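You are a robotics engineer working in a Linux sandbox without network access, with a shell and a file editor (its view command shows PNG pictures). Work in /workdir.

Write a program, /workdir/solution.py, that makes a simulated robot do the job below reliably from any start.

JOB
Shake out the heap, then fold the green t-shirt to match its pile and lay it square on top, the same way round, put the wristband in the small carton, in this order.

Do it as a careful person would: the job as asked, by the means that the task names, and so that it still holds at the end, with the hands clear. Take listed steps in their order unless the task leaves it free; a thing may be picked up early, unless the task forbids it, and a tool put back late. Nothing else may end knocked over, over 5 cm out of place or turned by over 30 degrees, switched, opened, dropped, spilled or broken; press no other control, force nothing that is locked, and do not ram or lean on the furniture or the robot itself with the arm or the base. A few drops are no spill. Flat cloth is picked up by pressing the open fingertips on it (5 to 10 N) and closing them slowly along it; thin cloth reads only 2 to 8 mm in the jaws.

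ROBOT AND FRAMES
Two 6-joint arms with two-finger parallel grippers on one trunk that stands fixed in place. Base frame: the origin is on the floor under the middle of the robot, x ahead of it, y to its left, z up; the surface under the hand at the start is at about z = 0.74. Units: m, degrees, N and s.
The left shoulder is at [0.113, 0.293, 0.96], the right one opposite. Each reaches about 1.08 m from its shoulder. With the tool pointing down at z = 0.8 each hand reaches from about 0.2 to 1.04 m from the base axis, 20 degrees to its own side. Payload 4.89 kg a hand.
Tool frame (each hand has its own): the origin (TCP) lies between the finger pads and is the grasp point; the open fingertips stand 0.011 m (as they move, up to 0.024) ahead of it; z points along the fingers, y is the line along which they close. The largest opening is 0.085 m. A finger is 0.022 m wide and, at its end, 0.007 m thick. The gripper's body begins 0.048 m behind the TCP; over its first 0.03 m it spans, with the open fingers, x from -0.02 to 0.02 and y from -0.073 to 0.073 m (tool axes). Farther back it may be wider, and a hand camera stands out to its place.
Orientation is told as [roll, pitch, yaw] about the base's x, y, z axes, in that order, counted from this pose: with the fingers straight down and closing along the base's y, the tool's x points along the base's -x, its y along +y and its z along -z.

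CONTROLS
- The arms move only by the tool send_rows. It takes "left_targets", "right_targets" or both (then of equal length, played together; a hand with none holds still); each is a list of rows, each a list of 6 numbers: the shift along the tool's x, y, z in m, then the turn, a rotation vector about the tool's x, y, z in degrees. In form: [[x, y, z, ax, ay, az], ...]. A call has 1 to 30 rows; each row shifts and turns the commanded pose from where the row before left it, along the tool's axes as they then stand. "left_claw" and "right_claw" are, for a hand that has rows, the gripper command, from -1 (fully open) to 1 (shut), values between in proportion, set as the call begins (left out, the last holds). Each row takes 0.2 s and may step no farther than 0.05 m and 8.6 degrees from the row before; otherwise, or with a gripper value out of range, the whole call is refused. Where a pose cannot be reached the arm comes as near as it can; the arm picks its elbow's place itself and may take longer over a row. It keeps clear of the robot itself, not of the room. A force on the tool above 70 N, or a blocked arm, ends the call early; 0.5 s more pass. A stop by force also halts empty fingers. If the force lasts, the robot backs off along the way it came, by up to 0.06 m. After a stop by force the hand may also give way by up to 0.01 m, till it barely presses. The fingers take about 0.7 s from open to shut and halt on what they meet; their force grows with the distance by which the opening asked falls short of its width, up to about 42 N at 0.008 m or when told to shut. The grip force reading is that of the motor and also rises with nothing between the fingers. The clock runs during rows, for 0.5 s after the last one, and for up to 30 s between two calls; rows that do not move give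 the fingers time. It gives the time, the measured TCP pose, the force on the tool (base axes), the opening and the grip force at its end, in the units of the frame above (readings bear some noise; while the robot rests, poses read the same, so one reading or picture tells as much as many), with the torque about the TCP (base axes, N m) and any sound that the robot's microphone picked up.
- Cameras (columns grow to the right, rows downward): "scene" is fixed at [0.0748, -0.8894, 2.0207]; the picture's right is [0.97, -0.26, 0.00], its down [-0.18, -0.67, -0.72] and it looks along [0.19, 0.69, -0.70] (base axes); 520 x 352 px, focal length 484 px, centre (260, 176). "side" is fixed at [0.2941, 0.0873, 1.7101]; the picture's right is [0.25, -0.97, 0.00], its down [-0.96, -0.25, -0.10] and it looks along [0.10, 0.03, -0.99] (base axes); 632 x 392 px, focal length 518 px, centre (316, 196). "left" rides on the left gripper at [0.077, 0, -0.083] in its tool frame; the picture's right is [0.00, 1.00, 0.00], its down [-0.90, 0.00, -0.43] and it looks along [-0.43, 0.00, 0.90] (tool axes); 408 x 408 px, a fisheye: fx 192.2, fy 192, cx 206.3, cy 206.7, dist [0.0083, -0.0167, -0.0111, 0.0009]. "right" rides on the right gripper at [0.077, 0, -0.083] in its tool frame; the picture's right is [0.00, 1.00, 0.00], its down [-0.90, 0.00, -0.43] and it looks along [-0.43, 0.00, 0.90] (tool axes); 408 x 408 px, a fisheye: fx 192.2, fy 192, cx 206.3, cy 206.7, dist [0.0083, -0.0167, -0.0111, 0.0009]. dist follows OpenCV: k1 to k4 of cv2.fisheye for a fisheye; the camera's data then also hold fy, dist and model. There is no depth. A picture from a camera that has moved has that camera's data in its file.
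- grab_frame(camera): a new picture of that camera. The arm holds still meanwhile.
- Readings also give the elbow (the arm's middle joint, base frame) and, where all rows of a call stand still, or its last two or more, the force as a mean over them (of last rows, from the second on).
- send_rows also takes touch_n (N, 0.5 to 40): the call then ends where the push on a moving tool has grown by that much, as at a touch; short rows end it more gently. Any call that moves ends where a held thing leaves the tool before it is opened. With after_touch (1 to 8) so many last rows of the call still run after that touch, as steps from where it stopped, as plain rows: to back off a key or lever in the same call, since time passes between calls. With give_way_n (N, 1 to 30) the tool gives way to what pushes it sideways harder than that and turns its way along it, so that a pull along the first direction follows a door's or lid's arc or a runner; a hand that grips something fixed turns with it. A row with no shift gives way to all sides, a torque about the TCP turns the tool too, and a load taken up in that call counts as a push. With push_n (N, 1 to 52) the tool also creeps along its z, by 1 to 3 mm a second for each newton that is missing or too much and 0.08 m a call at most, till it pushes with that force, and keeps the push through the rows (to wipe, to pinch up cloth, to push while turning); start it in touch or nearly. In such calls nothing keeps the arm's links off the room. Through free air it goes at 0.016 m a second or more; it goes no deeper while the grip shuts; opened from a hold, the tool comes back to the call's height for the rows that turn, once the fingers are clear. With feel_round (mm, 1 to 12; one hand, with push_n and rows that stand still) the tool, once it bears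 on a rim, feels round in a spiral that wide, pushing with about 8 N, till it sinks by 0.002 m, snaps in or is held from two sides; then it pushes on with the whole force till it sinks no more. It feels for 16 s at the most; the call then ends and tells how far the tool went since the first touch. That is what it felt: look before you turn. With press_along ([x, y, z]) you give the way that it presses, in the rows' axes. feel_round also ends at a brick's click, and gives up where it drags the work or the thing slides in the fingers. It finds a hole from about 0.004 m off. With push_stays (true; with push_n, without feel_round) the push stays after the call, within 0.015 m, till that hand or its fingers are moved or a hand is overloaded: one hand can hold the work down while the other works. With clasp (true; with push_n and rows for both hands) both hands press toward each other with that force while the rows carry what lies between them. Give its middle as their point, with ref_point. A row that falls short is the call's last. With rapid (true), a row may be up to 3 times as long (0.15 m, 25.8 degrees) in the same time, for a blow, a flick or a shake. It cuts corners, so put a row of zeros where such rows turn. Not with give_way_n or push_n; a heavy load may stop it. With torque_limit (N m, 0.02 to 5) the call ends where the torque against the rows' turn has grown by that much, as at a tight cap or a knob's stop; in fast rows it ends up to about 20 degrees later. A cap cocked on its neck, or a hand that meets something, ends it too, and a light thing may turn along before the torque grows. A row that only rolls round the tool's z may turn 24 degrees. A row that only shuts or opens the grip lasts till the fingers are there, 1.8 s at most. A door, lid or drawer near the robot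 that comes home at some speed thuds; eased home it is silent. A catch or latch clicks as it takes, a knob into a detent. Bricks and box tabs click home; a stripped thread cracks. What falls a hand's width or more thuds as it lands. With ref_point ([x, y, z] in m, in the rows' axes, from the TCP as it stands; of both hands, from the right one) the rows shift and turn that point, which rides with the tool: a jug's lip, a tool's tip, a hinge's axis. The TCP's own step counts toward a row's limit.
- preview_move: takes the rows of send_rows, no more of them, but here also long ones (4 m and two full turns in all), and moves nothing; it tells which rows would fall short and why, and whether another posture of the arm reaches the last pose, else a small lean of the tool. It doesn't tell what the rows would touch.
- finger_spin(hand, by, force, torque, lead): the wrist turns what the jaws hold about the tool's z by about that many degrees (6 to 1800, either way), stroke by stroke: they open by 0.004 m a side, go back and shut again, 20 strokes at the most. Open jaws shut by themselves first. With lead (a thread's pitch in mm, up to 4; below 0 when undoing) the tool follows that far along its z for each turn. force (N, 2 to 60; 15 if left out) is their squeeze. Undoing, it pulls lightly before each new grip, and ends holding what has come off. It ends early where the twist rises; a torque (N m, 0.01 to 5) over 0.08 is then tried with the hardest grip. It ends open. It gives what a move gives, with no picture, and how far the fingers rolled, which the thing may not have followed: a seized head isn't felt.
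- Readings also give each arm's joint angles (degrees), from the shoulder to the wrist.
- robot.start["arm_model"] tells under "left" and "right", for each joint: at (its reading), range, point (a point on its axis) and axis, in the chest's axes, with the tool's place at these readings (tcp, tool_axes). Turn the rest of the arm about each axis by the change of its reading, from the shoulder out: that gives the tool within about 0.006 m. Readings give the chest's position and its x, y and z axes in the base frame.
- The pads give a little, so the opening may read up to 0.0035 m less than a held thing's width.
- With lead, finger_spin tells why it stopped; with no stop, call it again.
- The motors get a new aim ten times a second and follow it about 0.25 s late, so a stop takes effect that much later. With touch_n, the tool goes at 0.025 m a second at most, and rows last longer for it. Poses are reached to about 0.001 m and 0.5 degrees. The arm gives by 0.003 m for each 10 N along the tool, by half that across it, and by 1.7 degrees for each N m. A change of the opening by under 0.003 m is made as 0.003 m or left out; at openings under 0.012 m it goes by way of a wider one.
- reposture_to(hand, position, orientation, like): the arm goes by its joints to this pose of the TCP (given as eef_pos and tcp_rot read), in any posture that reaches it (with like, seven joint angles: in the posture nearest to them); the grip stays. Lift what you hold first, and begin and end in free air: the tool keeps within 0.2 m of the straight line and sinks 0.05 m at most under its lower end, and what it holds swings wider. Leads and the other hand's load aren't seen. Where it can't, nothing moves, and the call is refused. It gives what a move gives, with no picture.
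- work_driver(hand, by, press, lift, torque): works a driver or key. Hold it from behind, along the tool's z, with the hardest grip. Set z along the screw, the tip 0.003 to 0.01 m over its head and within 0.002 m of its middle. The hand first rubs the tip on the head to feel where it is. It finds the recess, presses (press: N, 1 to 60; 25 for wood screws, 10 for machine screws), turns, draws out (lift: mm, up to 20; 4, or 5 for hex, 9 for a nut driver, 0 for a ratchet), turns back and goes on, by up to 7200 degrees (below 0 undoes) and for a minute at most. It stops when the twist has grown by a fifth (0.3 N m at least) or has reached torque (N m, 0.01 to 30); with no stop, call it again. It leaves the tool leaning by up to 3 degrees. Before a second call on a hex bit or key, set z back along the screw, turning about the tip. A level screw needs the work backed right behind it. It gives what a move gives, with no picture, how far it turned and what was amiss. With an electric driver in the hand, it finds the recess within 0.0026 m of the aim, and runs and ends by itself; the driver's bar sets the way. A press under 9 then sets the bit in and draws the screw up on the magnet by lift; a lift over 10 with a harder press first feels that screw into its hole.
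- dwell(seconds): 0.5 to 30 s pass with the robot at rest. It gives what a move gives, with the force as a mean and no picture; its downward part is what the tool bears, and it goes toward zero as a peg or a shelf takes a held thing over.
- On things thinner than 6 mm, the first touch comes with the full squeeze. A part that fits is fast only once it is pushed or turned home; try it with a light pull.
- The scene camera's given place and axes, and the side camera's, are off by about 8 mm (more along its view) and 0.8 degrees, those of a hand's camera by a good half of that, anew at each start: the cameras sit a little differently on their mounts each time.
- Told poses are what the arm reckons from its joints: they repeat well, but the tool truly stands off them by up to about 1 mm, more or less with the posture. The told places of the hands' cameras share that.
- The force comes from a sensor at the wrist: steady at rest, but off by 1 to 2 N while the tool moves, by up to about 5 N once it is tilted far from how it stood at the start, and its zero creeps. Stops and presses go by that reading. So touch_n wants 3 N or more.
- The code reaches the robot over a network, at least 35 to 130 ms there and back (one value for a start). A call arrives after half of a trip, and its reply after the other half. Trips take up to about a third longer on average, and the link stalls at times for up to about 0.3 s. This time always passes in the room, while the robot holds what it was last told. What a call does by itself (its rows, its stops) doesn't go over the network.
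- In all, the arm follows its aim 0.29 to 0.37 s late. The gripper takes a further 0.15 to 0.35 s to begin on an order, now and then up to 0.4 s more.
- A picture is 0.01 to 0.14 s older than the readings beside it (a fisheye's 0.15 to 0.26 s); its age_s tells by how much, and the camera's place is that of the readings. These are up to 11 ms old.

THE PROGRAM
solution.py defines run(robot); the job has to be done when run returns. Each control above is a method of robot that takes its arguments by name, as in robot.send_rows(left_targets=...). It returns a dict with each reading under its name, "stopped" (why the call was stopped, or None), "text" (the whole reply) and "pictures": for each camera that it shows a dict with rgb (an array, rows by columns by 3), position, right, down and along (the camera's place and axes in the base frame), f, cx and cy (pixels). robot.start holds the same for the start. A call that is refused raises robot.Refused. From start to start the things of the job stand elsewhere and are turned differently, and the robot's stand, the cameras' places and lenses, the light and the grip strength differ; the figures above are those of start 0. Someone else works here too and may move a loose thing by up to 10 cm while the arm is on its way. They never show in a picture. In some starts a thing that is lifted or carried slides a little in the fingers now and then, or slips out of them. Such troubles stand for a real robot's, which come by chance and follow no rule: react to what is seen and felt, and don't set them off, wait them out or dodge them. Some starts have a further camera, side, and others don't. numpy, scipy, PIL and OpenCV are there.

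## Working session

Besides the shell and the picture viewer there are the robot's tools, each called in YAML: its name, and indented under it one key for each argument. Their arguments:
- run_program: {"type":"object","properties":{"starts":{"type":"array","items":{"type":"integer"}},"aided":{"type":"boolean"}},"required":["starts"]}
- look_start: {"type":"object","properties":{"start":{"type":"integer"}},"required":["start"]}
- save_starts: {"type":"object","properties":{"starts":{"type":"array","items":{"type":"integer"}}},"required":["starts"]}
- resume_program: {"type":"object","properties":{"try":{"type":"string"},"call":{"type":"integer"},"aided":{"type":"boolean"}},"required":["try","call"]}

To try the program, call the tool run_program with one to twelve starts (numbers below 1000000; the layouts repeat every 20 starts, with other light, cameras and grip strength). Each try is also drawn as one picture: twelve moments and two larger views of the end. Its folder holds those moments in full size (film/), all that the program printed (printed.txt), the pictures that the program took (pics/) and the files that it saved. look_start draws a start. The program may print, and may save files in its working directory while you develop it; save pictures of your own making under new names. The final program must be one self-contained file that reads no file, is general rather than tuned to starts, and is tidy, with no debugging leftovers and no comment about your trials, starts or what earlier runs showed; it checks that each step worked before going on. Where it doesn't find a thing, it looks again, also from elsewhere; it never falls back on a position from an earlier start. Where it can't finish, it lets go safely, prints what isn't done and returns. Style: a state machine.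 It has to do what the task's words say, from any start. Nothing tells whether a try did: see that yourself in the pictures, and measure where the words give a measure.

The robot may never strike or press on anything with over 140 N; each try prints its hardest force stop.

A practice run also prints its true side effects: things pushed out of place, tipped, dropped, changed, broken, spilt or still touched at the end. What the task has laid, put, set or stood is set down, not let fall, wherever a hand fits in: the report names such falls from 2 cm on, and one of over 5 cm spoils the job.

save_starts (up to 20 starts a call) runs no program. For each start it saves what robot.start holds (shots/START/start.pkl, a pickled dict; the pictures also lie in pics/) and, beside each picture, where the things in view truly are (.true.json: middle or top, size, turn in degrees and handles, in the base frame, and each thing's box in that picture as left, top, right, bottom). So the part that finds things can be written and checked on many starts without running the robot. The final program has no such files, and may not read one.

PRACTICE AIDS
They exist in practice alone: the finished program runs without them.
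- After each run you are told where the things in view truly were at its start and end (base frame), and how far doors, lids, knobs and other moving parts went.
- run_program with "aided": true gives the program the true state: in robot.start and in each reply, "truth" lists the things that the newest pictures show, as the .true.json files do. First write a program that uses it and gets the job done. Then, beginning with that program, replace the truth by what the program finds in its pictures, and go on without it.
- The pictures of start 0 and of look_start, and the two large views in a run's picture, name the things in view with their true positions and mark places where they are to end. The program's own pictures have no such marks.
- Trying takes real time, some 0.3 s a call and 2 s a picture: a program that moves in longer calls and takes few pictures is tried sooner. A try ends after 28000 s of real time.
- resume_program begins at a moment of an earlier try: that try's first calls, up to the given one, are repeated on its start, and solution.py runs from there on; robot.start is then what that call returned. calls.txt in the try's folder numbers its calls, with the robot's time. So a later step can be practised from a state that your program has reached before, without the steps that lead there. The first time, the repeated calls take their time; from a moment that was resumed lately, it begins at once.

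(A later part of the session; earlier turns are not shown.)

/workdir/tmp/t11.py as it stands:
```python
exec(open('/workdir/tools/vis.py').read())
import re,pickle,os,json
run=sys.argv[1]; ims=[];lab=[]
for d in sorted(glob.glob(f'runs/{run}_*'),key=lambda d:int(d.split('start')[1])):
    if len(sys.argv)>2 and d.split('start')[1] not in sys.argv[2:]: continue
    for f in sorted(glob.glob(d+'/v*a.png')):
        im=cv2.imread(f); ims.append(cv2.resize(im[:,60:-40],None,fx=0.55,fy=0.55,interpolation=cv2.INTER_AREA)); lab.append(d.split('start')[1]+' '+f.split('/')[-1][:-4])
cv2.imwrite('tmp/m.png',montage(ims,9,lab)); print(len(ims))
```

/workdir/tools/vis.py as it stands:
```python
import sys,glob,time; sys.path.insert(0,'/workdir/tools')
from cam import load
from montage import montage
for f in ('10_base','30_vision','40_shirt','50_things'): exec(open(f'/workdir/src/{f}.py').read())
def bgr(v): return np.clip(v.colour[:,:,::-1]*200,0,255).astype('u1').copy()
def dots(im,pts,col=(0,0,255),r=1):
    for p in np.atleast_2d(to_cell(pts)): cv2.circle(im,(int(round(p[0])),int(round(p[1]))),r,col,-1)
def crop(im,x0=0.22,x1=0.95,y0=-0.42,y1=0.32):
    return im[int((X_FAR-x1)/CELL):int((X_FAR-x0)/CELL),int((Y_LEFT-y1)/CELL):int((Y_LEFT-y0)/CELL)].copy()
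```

```bash
cd /workdir
for s in 0 1 2 3 4 5 7 8 9 12 13 17; do echo "=== $s"; grep -v -e '^    #' -e truth -e '^==' runs/011_start$s/log.txt | grep -v -e '^carton' -e '^wristband' -e 'SETBACK the left hand can' | cut -c1-190; done
```

```text
=== 0
pile [ 0.443 -0.45 ] -10.2 [0.202 0.224] [([0.445, -0.455, 0.771], -8.0), ([0.455, -0.459, 0.75], -11.0)]
room {'table': np.float64(0.7401300000000001), 'near': 0.24199999868869781, 'far': 1.0419999986886979, 'left': 0.5400000214576721} middle -0.03675379014782054 left 0.25772544103228484 pile t
assess area 0.028 costs [0.68 0.67 1.  ] 3.71 [0.47  0.081] 241 face_up False
line 0.455
assess area 0.124 costs [0.58 0.58 0.93] 3.23 [ 0.432 -0.178] 18 face_up False
line 0.481
assess area 0.109 costs [0.53 0.59 0.48] 2.64 [0.594 0.138] -54 face_up False
line 0.49
assess area 0.122 costs [0.29 0.95 0.83] 2.64 [ 0.764 -0.26 ] 175 face_up False
line 0.492
assess area 0.101 costs [0.56 0.25 0.32] 2.25 [0.525 0.074] -32 face_up False
flat? [0.276 0.101 0.052] [0.246 0.447 0.212] [1.09 0.04]
span 0.341
assess area 0.160 costs [0.56 0.62 0.33] 2.64 [ 0.289 -0.019] -8 face_up False
line 0.468
assess area 0.105 costs [0.53 0.95 0.67] 3.2 [0.705 0.194] -98 face_up False
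=== 1
pile [ 0.424 -0.43 ] 12.5 [0.207 0.23 ] [([0.425, -0.429, 0.771], 15.0), ([0.435, -0.417, 0.75], 12.0)]
room {'table': np.float64(0.7385200000000001), 'near': 0.23999999463558197, 'far': 1.039999994635582, 'left': 0.5519999861717224} middle -0.03333343615113396 left 0.23721968591496112 pile to
assess area 0.029 costs [0.69 0.65 1.  ] 3.71 [0.469 0.09 ] 241 face_up False
line 0.329
line 0.435
assess area 0.105 costs [0.61 0.84 0.42] 3.08 [ 0.565 -0.249] 52 face_up False
line 0.484
assess area 0.112 costs [0.23 0.21 0.34] 1.25 [ 0.524 -0.227] 45 face_up True
flat? [0.31  0.156 0.057] [0.21  0.461 0.257] [0.5 0.6]
assess area 0.124 costs [0.28 0.29 0.27] 1.42 [ 0.49  -0.266] 88 face_up True
flat? [0.329 0.179 0.02 ] [0.304 0.44  0.224] [0.34 1.65]
span 0.337
assess area 0.165 costs [0.28 0.22 0.26] 1.31 [ 0.272 -0.039] -3 face_up False
flat? [0.334 0.332 0.333] [0.465 0.472 0.472] [1.07 0.72]
moved [0.003 0.001] 0.0 crease [105, 95, 94, 96, 99, 101, 104, 107, 111, 113, 113, 116, 114, 115, 115, 114, 114, 112, 111]
moved [0.005 0.003] 0.2 crease [115, 117, 106, 97, 99, 101, 104, 108, 110, 109, 109, 110, 110, 108, 107, 107, 107, 106, 106]
strip [ 0.519 -0.039] 0.9 [0.225 0.475] 0.917
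pile [ 0.425 -0.431] 14.0 [0.205 0.232] [([0.425, -0.429, 0.771], 15.0), ([0.435, -0.417, 0.75], 12.0)]
package [ 0.394 -0.038] -2.2 [0.236 0.256] 0.883
SETBACK the t-shirt is not folded square
assess area 0.054 costs [0.27 0.78 0.76] 2.35 [ 0.267 -0.025] -3 face_up False
line 0.352
line 0.449
assess area 0.104 costs [0.25 0.31 0.39] 1.45 [ 0.53  -0.143] 26 face_up True
flat? [0.276 0.047 0.   ] [0.191 0.264 0.335] [1.58 0.98]
assess area 0.133 costs [0.31 0.5  0.34] 1.79 [ 0.488 -0.272] 88 face_up True
flat? [0.339 0.212 0.063] [0.312 0.431 0.214] [0.52 1.78]
span 0.334
assess area 0.159 costs [0.46 0.94 0.35] 2.68 [ 0.309 -0.017] -9 face_up False
=== 2
pile [ 0.479 -0.445] 7.9 [0.206 0.228] [([0.475, -0.447, 0.771], 9.0), ([0.486, -0.435, 0.75], 7.0)]
room {'table': np.float64(0.7397400000000001), 'near': 0.2840000092983246, 'far': 1.0840000092983246, 'left': 0.5460000038146973} middle -0.04591902810132445 left 0.23602188435446914 pile to
assess area 0.030 costs [0.67 0.65 1.  ] 3.65 [0.516 0.083] 242 face_up False
line 0.476
assess area 0.130 costs [0.42 0.96 0.55] 2.79 [ 0.825 -0.266] 173 face_up False
line 0.504
assess area 0.109 costs [0.29 0.18 0.39] 1.45 [0.558 0.062] -36 face_up False
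flat? [0.318 0.126 0.063] [0.27  0.466 0.224] [1.19 0.21]
span 0.322
assess area 0.168 costs [0.4  0.51 0.29] 2.01 [ 0.326 -0.02 ] -5 face_up False
flat? [0.34  0.34  0.343] [0.481 0.469 0.46 ] [0.67 1.39]
moved [ 0.001 -0.002] 0.6 crease [120, 121, 108, 99, 92, 97, 99, 101, 103, 105, 105, 106, 107, 107, 107, 107, 106, 104, 104]
moved [0.01  0.021] -2.9 crease [116, 113, 110, 103, 107, 109, 111, 113, 113, 114, 115, 117, 118, 118, 117, 116, 115, 113, 110]
strip [ 0.584 -0.038] -8.6 [0.236 0.476] 0.871
pile [ 0.481 -0.447] 7.2 [0.206 0.229] [([0.475, -0.447, 0.771], 9.0), ([0.486, -0.435, 0.75], 7.0)]
package [ 0.464 -0.014] -9.5 [0.233 0.245] 0.888
lean 5
beyond l f r n [-0.003  0.024  0.021  0.003] print 936 [-0.002  0.005] [([0.475, -0.448, 0.771], 8.0), ([0.487, -0.436, 0.75], 6.0)]
SETBACK it slipped out of the fingers
=== 3
pile [ 0.393 -0.433] 0.0 [0.202 0.23 ] [([0.392, -0.433, 0.771], 0.0), ([0.401, -0.43, 0.75], -3.0)]
room {'table': np.float64(0.73952), 'near': 0.23000000417232513, 'far': 1.0300000041723252, 'left': 0.5479999780654907} middle -0.05889289732759845 left 0.21421417387355068 pile top 0.774
assess area 0.028 costs [0.74 0.73 0.96] 3.91 [0.503 0.052] 235 face_up False
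line 0.478
assess area 0.114 costs [0.17 0.32 0.28] 1.12 [ 0.501 -0.238] 41 face_up False
flat? [0.3   0.146 0.071] [0.213 0.475 0.255] [0.38 1.21]
span 0.327
assess area 0.166 costs [0.24 0.46 0.29] 1.46 [ 0.277 -0.057] -1 face_up False
flat? [0.338 0.336 0.331] [0.462 0.466 0.469] [1.07 1.25]
moved [0.003 0.005] 0.4 crease [96, 95, 91, 89, 91, 93, 95, 97, 98, 100, 101, 103, 104, 105, 104, 104, 103, 102, 102]
moved [0.003 0.026] -4.1 crease [93, 97, 99, 100, 104, 106, 106, 105, 105, 104, 105, 104, 104, 102, 100, 97, 96, 94, 92]
strip [ 0.52  -0.032] 0.3 [0.205 0.475] 0.924
pile [ 0.392 -0.434] 0.0 [0.204 0.236] [([0.392, -0.433, 0.771], 0.0), ([0.401, -0.43, 0.75], -3.0)]
package [ 0.402 -0.031] -2.8 [0.211 0.238] 0.913
lean 5
beyond l f r n [0.01  0.008 0.018 0.01 ] print 1074 [-0.018 -0.03 ] [([0.387, -0.434, 0.771], 1.0), ([0.396, -0.43, 0.75], -2.0)]
SETBACK it slipped out of the fingers
=== 4
pile [ 0.41 -0.44] -2.9 [0.202 0.224] [([0.402, -0.443, 0.771], 0.0), ([0.411, -0.441, 0.75], -3.0)]
room {'table': np.float64(0.74032), 'near': 0.23000000417232513, 'far': 1.0300000041723252, 'left': 0.5360000133514404} middle -0.0476529115640494 left 0.23775195436066823 pile top 0.763
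assess area 0.028 costs [0.67 0.66 1.  ] 3.66 [0.457 0.085] 241 face_up False
line 0.43
assess area 0.086 costs [0.53 0.82 0.73] 3.15 [ 0.499 -0.095] 13 face_up False
line 0.491
assess area 0.114 costs [0.32 0.35 0.26] 1.57 [ 0.508 -0.239] 46 face_up True
flat? [0.3  0.16 0.08] [0.228 0.478 0.252] [0.38 0.83]
assess area 0.120 costs [0.27 0.38 0.41] 1.61 [ 0.496 -0.278] 90 face_up True
flat? [0.327 0.199 0.078] [0.29  0.454 0.236] [0.01 0.41]
span 0.316
assess area 0.142 costs [0.55 0.84 0.75] 3.23 [0.304 0.076] -7 face_up False
line 0.502
assess area 0.100 costs [0.23 0.45 0.3 ] 1.43 [0.569 0.118] -49 face_up False
flat? [0.276 0.134 0.064] [0.263 0.489 0.162] [0.08 0.19]
span 0.312
assess area 0.149 costs [0.47 0.88 0.2 ] 2.49 [ 0.284 -0.025] -9 face_up False
line 0.457
assess area 0.106 costs [0.42 0.44 0.36] 2.05 [ 0.562 -0.26 ] 51 face_up True
flat? [0.281 0.148 0.076] [0.197 0.484 0.255] [0.25 0.3 ]
assess area 0.120 costs [0.36 0.38 0.44] 1.9 [ 0.498 -0.282] 89 face_up True
flat? [0.323 0.214 0.075] [0.292 0.443 0.262] [0.37 0.06]
span 0.315
assess area 0.141 costs [0.55 0.99 0.67] 3.33 [ 0.304 -0.098] -5 face_up False
line 0.407
=== 5
pile [ 0.37  -0.452] 4.7 [0.202 0.226] [([0.363, -0.447, 0.771], 7.0), ([0.375, -0.437, 0.75], 4.0)]
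room {'table': np.float64(0.7397), 'near': 0.1860000044107437, 'far': 0.9860000044107438, 'left': 0.5360000133514404} middle -0.05563365330787769 left 0.23051868865025202 pile top 0.758
assess area 0.029 costs [0.68 0.63 1.  ] 3.67 [0.412 0.081] 242 face_up False
line 0.372
line 0.42
assess area 0.089 costs [0.51 0.91 0.28] 2.72 [ 0.526 -0.234] 38 face_up False
line 0.518
assess area 0.122 costs [0.3  0.22 0.4 ] 1.52 [0.497 0.059] -37 face_up True
flat? [0.312 0.168 0.084] [0.248 0.468 0.261] [1.48 0.32]
assess area 0.102 costs [0.55 0.92 0.77] 3.33 [ 0.367 -0.261] 80 face_up False
line 0.473
assess area 0.094 costs [0.34 0.26 1.  ] 2.27 [ 0.617 -0.249] 52 face_up False
flat? [0.251 0.147 0.057] [0.077 0.446 0.261] [0.05 0.  ]
span 0.36
assess area 0.104 costs [0.58 0.58 0.83] 3.16 [0.308 0.106] -16 face_up True
line 0.478
assess area 0.100 costs [0.19 0.26 0.74] 1.55 [ 0.588 -0.293] 53 face_up True
flat? [0.266 0.136 0.06 ] [0.133 0.486 0.257] [0.25 0.03]
assess area 0.110 costs [0.18 0.36 0.79] 1.7 [ 0.492 -0.288] 96 face_up True
flat? [0.264 0.219 0.   ] [0.11  0.396 0.297] [1.22 0.  ]
span 0.36
assess area 0.133 costs [0.53 0.92 0.58] 3.08 [ 0.732 -0.116] 179 face_up False
=== 7
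pile [ 0.439 -0.422] 22.7 [0.205 0.227] [([0.436, -0.425, 0.771], 26.0), ([0.443, -0.417, 0.75], 23.0)]
room {'table': np.float64(0.7392900000000001), 'near': 0.23399999737739563, 'far': 1.0339999973773957, 'left': 0.5440000295639038} middle -0.02822376159990811 left 0.22704702701786744 pile t
assess area 0.029 costs [0.44 0.87 0.93] 3.13 [ 0.403 -0.072] 40 face_up False
line 0.384
time_s: 43.2
left_eef_pos: [0.5151, 0.3006, 1.0991]
left_tcp_rot: [0.0, 0.0, 0.0]
left_contact_force: [0.3, 0.2, -0.7]
left_wrist_torque: [-0.02, 0.03, -0.01]
left_gripper_width: 0.0852
left_gripper_force: 0.1
left_joint angles: [-1.9, -5.2, 0.0, 101.4, 96.2, 90.0, -1.9]
left_elbow: [0.021, 0.4118, 1.383]
right_eef_pos: [0.6077, -0.1454, 1.1727]
right_tcp_rot: [-0.2, 0.0, 5.8]
right_contact_force: [0.6, 0.2, -0.5]
right_wrist_torque: [-0.04, 0.08, 0.01]
right_gripper_width: 0.0
right_gripper_force: 22.3
right_joint angles: [14.1, 14.8, 0.0, 68.7, 83.6, 90.2, 8.3]
right_elbow: [0.1641, -0.3869, 1.3712]
right joints allow a turn about the tool's z of: [160.0, -180.0]
chest position: [0.0001, -0.0, 0.9601]
chest axes: [[1.0, 0.0, -0.0001], [0.0, 1.0, 0.0001], [0.0001, -0.0001, 1.0]]
stopped in row 10 (right hand): the held thing left the tool; the commanded pose is now the measured one
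SETBACK stopped in row 10 (right hand): the held thing left the tool; the commanded pose is now the measured one
assess area 0.045 costs [0.45 0.82 0.62] 2.79 [ 0.724 -0.217] 200 face_up False
line 0.49
assess area 0.108 costs [0.55 0.5  0.21] 2.34 [ 0.522 -0.217] 40 face_up False
flat? [0.3   0.135 0.058] [0.223 0.465 0.263] [0.18 0.9 ]
span 0.323
assess area 0.170 costs [0.42 0.44 0.34] 2.05 [ 0.285 -0.029] 2 face_up False
flat? [0.342 0.342 0.346] [0.468 0.474 0.476] [0.82 1.28]
moved [0.002 0.006] -0.2 crease [89, 86, 83, 80, 79, 83, 86, 90, 93, 95, 98, 99, 101, 101, 102, 102, 99, 97, 95]
moved [0.004 0.028] -4.5 crease [105, 107, 109, 111, 113, 114, 113, 112, 113, 113, 115, 116, 116, 115, 114, 113, 112, 111, 108]
strip [ 0.534 -0.015] -4.0 [0.217 0.474] 0.902
pile [ 0.435 -0.422] 23.2 [0.211 0.234] [([0.436, -0.425, 0.771], 26.0), ([0.443, -0.417, 0.75], 23.0)]
package [ 0.416 -0.   ] -8.2 [0.219 0.243] 0.912
lean 5
beyond l f r n [ 0.062  0.044  0.01  -0.005] print 1108 [ 0.002 -0.007] [([0.457, -0.407, 0.771], 31.0), ([0.459, -0.402, 0.75], 28.0)]
=== 8
pile [ 0.405 -0.463] -4.8 [0.206 0.23 ] [([0.404, -0.454, 0.771], -3.0), ([0.414, -0.454, 0.75], -6.0)]
room {'table': np.float64(0.7394900000000001), 'near': 0.25, 'far': 1.05, 'left': 0.5360000133514404} middle -0.06266608752193466 left 0.22519448705578957 pile top 0.777
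assess area 0.029 costs [0.68 0.64 1.  ] 3.69 [0.476 0.082] 241 face_up False
line 0.352
line 0.499
assess area 0.105 costs [0.24 0.28 0.27] 1.26 [0.558 0.065] -39 face_up False
flat? [0.285 0.132 0.066] [0.266 0.467 0.192] [0.72 0.14]
span 0.313
assess area 0.162 costs [0.56 0.64 0.21] 2.51 [ 0.307 -0.046] -10 face_up False
line 0.496
assess area 0.097 costs [0.69 0.34 0.68] 3.07 [ 0.547 -0.16 ] 5 face_up False
line 0.478
assess area 0.111 costs [0.22 0.27 0.27] 1.21 [ 0.549 -0.24 ] 41 face_up False
flat? [0.31  0.149 0.078] [0.228 0.458 0.266] [0.27 0.9 ]
span 0.313
assess area 0.166 costs [0.5  0.52 0.35] 2.38 [ 0.306 -0.063] -6 face_up False
flat? [0.333 0.334 0.33 ] [0.455 0.462 0.466] [1.13 1.35]
moved [0.002 0.005] -0.3 crease [96, 93, 86, 87, 88, 88, 89, 92, 94, 95, 98, 98, 99, 101, 100, 100, 99, 100, 100]
moved [0.005 0.038] -5.7 crease [120, 121, 121, 120, 119, 120, 118, 119, 117, 118, 119, 117, 116, 114, 113, 112, 108, 105, 102]
strip [ 0.543 -0.045] -2.9 [0.223 0.471] 0.9
pile [ 0.405 -0.461] -5.7 [0.208 0.231] [([0.404, -0.454, 0.771], -3.0), ([0.414, -0.454, 0.75], -6.0)]
package [ 0.426 -0.052] -1.3 [0.223 0.252] 0.924
lean 5
beyond l f r n [0.007 0.015 0.016 0.021] print 1072 [-0.01  -0.018] [([0.403, -0.455, 0.771], -3.0), ([0.412, -0.455, 0.75], -6.0)]
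SETBACK it slipped out of the fingers
SETBACK the wristband is not in view
time_s: 362.9
left_eef_pos: [0.666, 0.3592, 0.9098]
left_tcp_rot: [0.1, -0.2, -0.2]
left_contact_force: [0.4, -0.5, 0.8]
left_wrist_torque: [0.1, 0.04, 0.01]
left_gripper_width: 0.0
left_gripper_force: 15.6
left_joint angles: [-6.9, 21.9, 0.0, 99.3, 121.3, 90.1, -7.1]
left_elbow: [0.2181, 0.432, 1.354]
right_eef_pos: [0.5679, -0.4708, 1.1512]
right_tcp_rot: [-0.1, 0.3, 0.1]
right_contact_force: [-0.3, 0.8, -0.2]
right_wrist_torque: [-0.1, -0.05, 0.03]
right_gripper_width: 0.0285
right_gripper_force: 0.1
right_joint angles: [-20.8, 0.3, 0.0, 88.5, 88.5, 90.2, -20.9]
right_elbow: [0.064, -0.4141, 1.385]
left joints allow a turn about the tool's z of: [160.0, -180.0]
chest position: [-0.0, -0.0001, 0.9598]
chest axes: [[1.0, 0.0001, 0.0], [-0.0001, 1.0, 0.0], [0.0, 0.0, 1.0]]
heard: thud
stopped in row 4 (left hand): the held thing left the tool; the commanded pose is now the measured one
SETBACK stopped in row 4 (left hand): the held thing left the tool; the commanded pose is now the measured one
=== 9
pile [ 0.426 -0.434] -13.8 [0.203 0.226] [([0.427, -0.438, 0.771], -12.0), ([0.436, -0.44, 0.75], -15.0)]
room {'table': np.float64(0.7398300000000001), 'near': 0.23999999463558197, 'far': 1.039999994635582, 'left': 0.5419999957084656} middle -0.043665452298862026 left 0.2211200219951366 pile to
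assess area 0.029 costs [0.38 0.93 0.9 ] 2.96 [ 0.403 -0.067] 39 face_up False
line 0.411
assess area 0.068 costs [0.45 0.64 0.9 ] 2.88 [0.78  0.048] 187 face_up False
line 0.471
assess area 0.107 costs [0.65 0.9  0.47] 3.34 [0.679 0.199] -88 face_up False
line 0.472
assess area 0.119 costs [0.32 0.21 0.29] 1.46 [ 0.522 -0.227] 46 face_up True
flat? [0.324 0.175 0.088] [0.255 0.463 0.239] [0.52 0.82]
assess area 0.129 costs [0.28 0.41 0.37] 1.62 [ 0.491 -0.285] 87 face_up True
flat? [0.319 0.214 0.097] [0.313 0.441 0.257] [0.2  1.14]
span 0.334
assess area 0.145 costs [0.5  0.99 0.72] 3.21 [ 0.32  -0.102] -4 face_up False
line 0.444
assess area 0.123 costs [0.53 0.65 0.97] 3.2 [0.777 0.043] 190 face_up False
line 0.492
assess area 0.103 costs [0.34 0.3  0.27] 1.59 [0.539 0.068] -39 face_up False
flat? [0.292 0.129 0.064] [0.264 0.46  0.197] [0.69 0.21]
span 0.313
assess area 0.165 costs [0.34 0.48 0.39] 1.91 [ 0.283 -0.036] -1 face_up False
flat? [0.334 0.329 0.338] [0.477 0.468 0.46 ] [0.99 1.23]
moved [0.002 0.002] -0.2 crease [92, 89, 84, 80, 84, 88, 93, 97, 102, 105, 108, 109, 111, 112, 111, 112, 111, 111, 110]
moved [0.006 0.024] -4.7 crease [103, 104, 105, 106, 107, 108, 108, 109, 108, 108, 108, 108, 108, 108, 105, 104, 103, 101, 100]
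strip [ 0.531 -0.047] -5.6 [0.216 0.475] 0.911
pile [ 0.424 -0.433] -14.0 [0.213 0.236] [([0.427, -0.438, 0.771], -12.0), ([0.436, -0.44, 0.75], -15.0)]
package [ 0.417 -0.028] 0.0 [0.212 0.238] 0.914
lean 5
beyond l f r n [-0.005  0.047  0.032 -0.018] print 1085 [-0.009 -0.015] [([0.474, -0.454, 0.771], -10.0), ([0.477, -0.455, 0.75], -13.0)]
=== 12
pile [ 0.422 -0.442] 0.0 [0.2   0.224] [([0.414, -0.441, 0.771], 2.0), ([0.423, -0.435, 0.75], 0.0)]
room {'table': np.float64(0.73914), 'near': 0.24400000274181366, 'far': 1.0440000027418137, 'left': 0.5339999794960022} middle -0.05357179771271271 left 0.23485637644118226 pile top 0.764
assess area 0.028 costs [0.73 0.73 0.98] 3.91 [0.511 0.049] 234 face_up False
line 0.467
assess area 0.113 costs [0.24 0.19 0.4 ] 1.32 [ 0.525 -0.244] 50 face_up False
flat? [0.302 0.177 0.053] [0.226 0.458 0.232] [0.55 0.38]
span 0.327
assess area 0.155 costs [0.27 0.28 0.34] 1.43 [ 0.283 -0.068] -3 face_up False
flat? [0.326 0.322 0.315] [0.435 0.449 0.464] [1.18 0.78]
span 0.317
assess area 0.154 costs [0.26 0.3  0.51] 1.6 [ 0.279 -0.064] 2 face_up False
flat? [0.328 0.327 0.303] [0.435 0.448 0.46 ] [1.12 0.6 ]
span 0.315
assess area 0.153 costs [0.23 0.44 0.52] 1.64 [ 0.277 -0.057] -1 face_up False
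flat? [0.328 0.327 0.256] [0.433 0.447 0.457] [1.2  0.56]
span 0.326
assess area 0.153 costs [0.27 0.28 0.57] 1.66 [ 0.274 -0.069] -2 face_up False
flat? [0.331 0.327 0.229] [0.43  0.441 0.453] [1.1  0.59]
span 0.337
assess area 0.156 costs [0.29 0.38 0.26] 1.5 [ 0.278 -0.04 ] -6 face_up False
flat? [0.334 0.329 0.299] [0.434 0.438 0.447] [1.11 1.02]
=== 13
pile [ 0.45 -0.34] -6.4 [0.201 0.224] [([0.447, -0.336, 0.771], -4.0), ([0.456, -0.336, 0.75], -6.0)]
room {'table': np.float64(0.74002), 'near': 0.28200000524520874, 'far': 1.0820000052452088, 'left': 0.6340000033378601} middle 0.05394811506558417 left 0.3352929591598269 pile top 0.768
assess area 0.029 costs [0.7  0.65 1.  ] 3.76 [0.513 0.179] 241 face_up False
line 0.328
line 0.486
assess area 0.111 costs [0.27 0.29 0.21] 1.3 [0.57  0.177] -40 face_up False
flat? [0.304 0.136 0.06 ] [0.269 0.46  0.218] [1.01 0.31]
span 0.328
assess area 0.169 costs [0.3  0.37 0.23] 1.5 [0.309 0.062] -2 face_up False
flat? [0.337 0.333 0.336] [0.478 0.471 0.47 ] [1.02 1.37]
moved [ 0.001 -0.001] 0.8 crease [99, 99, 99, 101, 103, 103, 104, 104, 105, 103, 103, 102, 100, 99, 97, 96, 94, 92, 89]
moved [ 0.005 -0.009] 1.1 crease [89, 89, 92, 93, 96, 97, 99, 101, 102, 104, 106, 108, 109, 110, 110, 112, 110, 110, 110]
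strip [0.56  0.049] -3.6 [0.209 0.494] 0.903
pile [ 0.45  -0.338] -5.6 [0.206 0.231] [([0.447, -0.336, 0.771], -4.0), ([0.456, -0.336, 0.75], -6.0)]
package [0.443 0.058] 0.0 [0.208 0.226] 0.926
lean 5
beyond l f r n [-0.001  0.04   0.008 -0.011] print 896 [ 0.008 -0.018] [([0.49, -0.342, 0.771], -6.0), ([0.497, -0.344, 0.75], -8.0)]
=== 17
pile [ 0.357 -0.426] 0.0 [0.204 0.226] [([0.35, -0.429, 0.771], 3.0), ([0.361, -0.423, 0.75], 1.0)]
room {'table': np.float64(0.74037), 'near': 0.1940000057220459, 'far': 0.9940000057220459, 'left': 0.527999997138977} middle -0.062458908104504204 left 0.1990773597527117 pile top 0.761
assess area 0.029 costs [0.47 0.91 0.95] 3.25 [ 0.481 -0.011] 218 face_up False
line 0.407
line 0.459
assess area 0.112 costs [0.49 0.94 0.8 ] 3.2 [ 0.794 -0.217] 183 face_up False
line 0.451
assess area 0.104 costs [0.56 0.52 0.99] 3.18 [0.787 0.044] 188 face_up False
line 0.452
assess area 0.134 costs [0.48 0.56 1.  ] 3.0 [0.782 0.082] 190 face_up False
line 0.5
assess area 0.103 costs [0.34 0.24 0.17] 1.42 [0.524 0.098] -44 face_up True
flat? [0.284 0.136 0.042] [0.255 0.455 0.182] [0.42 0.4 ]
assess area 0.090 costs [0.47 0.76 0.53] 2.69 [0.53  0.017] 253 face_up False
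```

```bash
cd /workdir && python tmp/t11.py 011
```

```text
77
```

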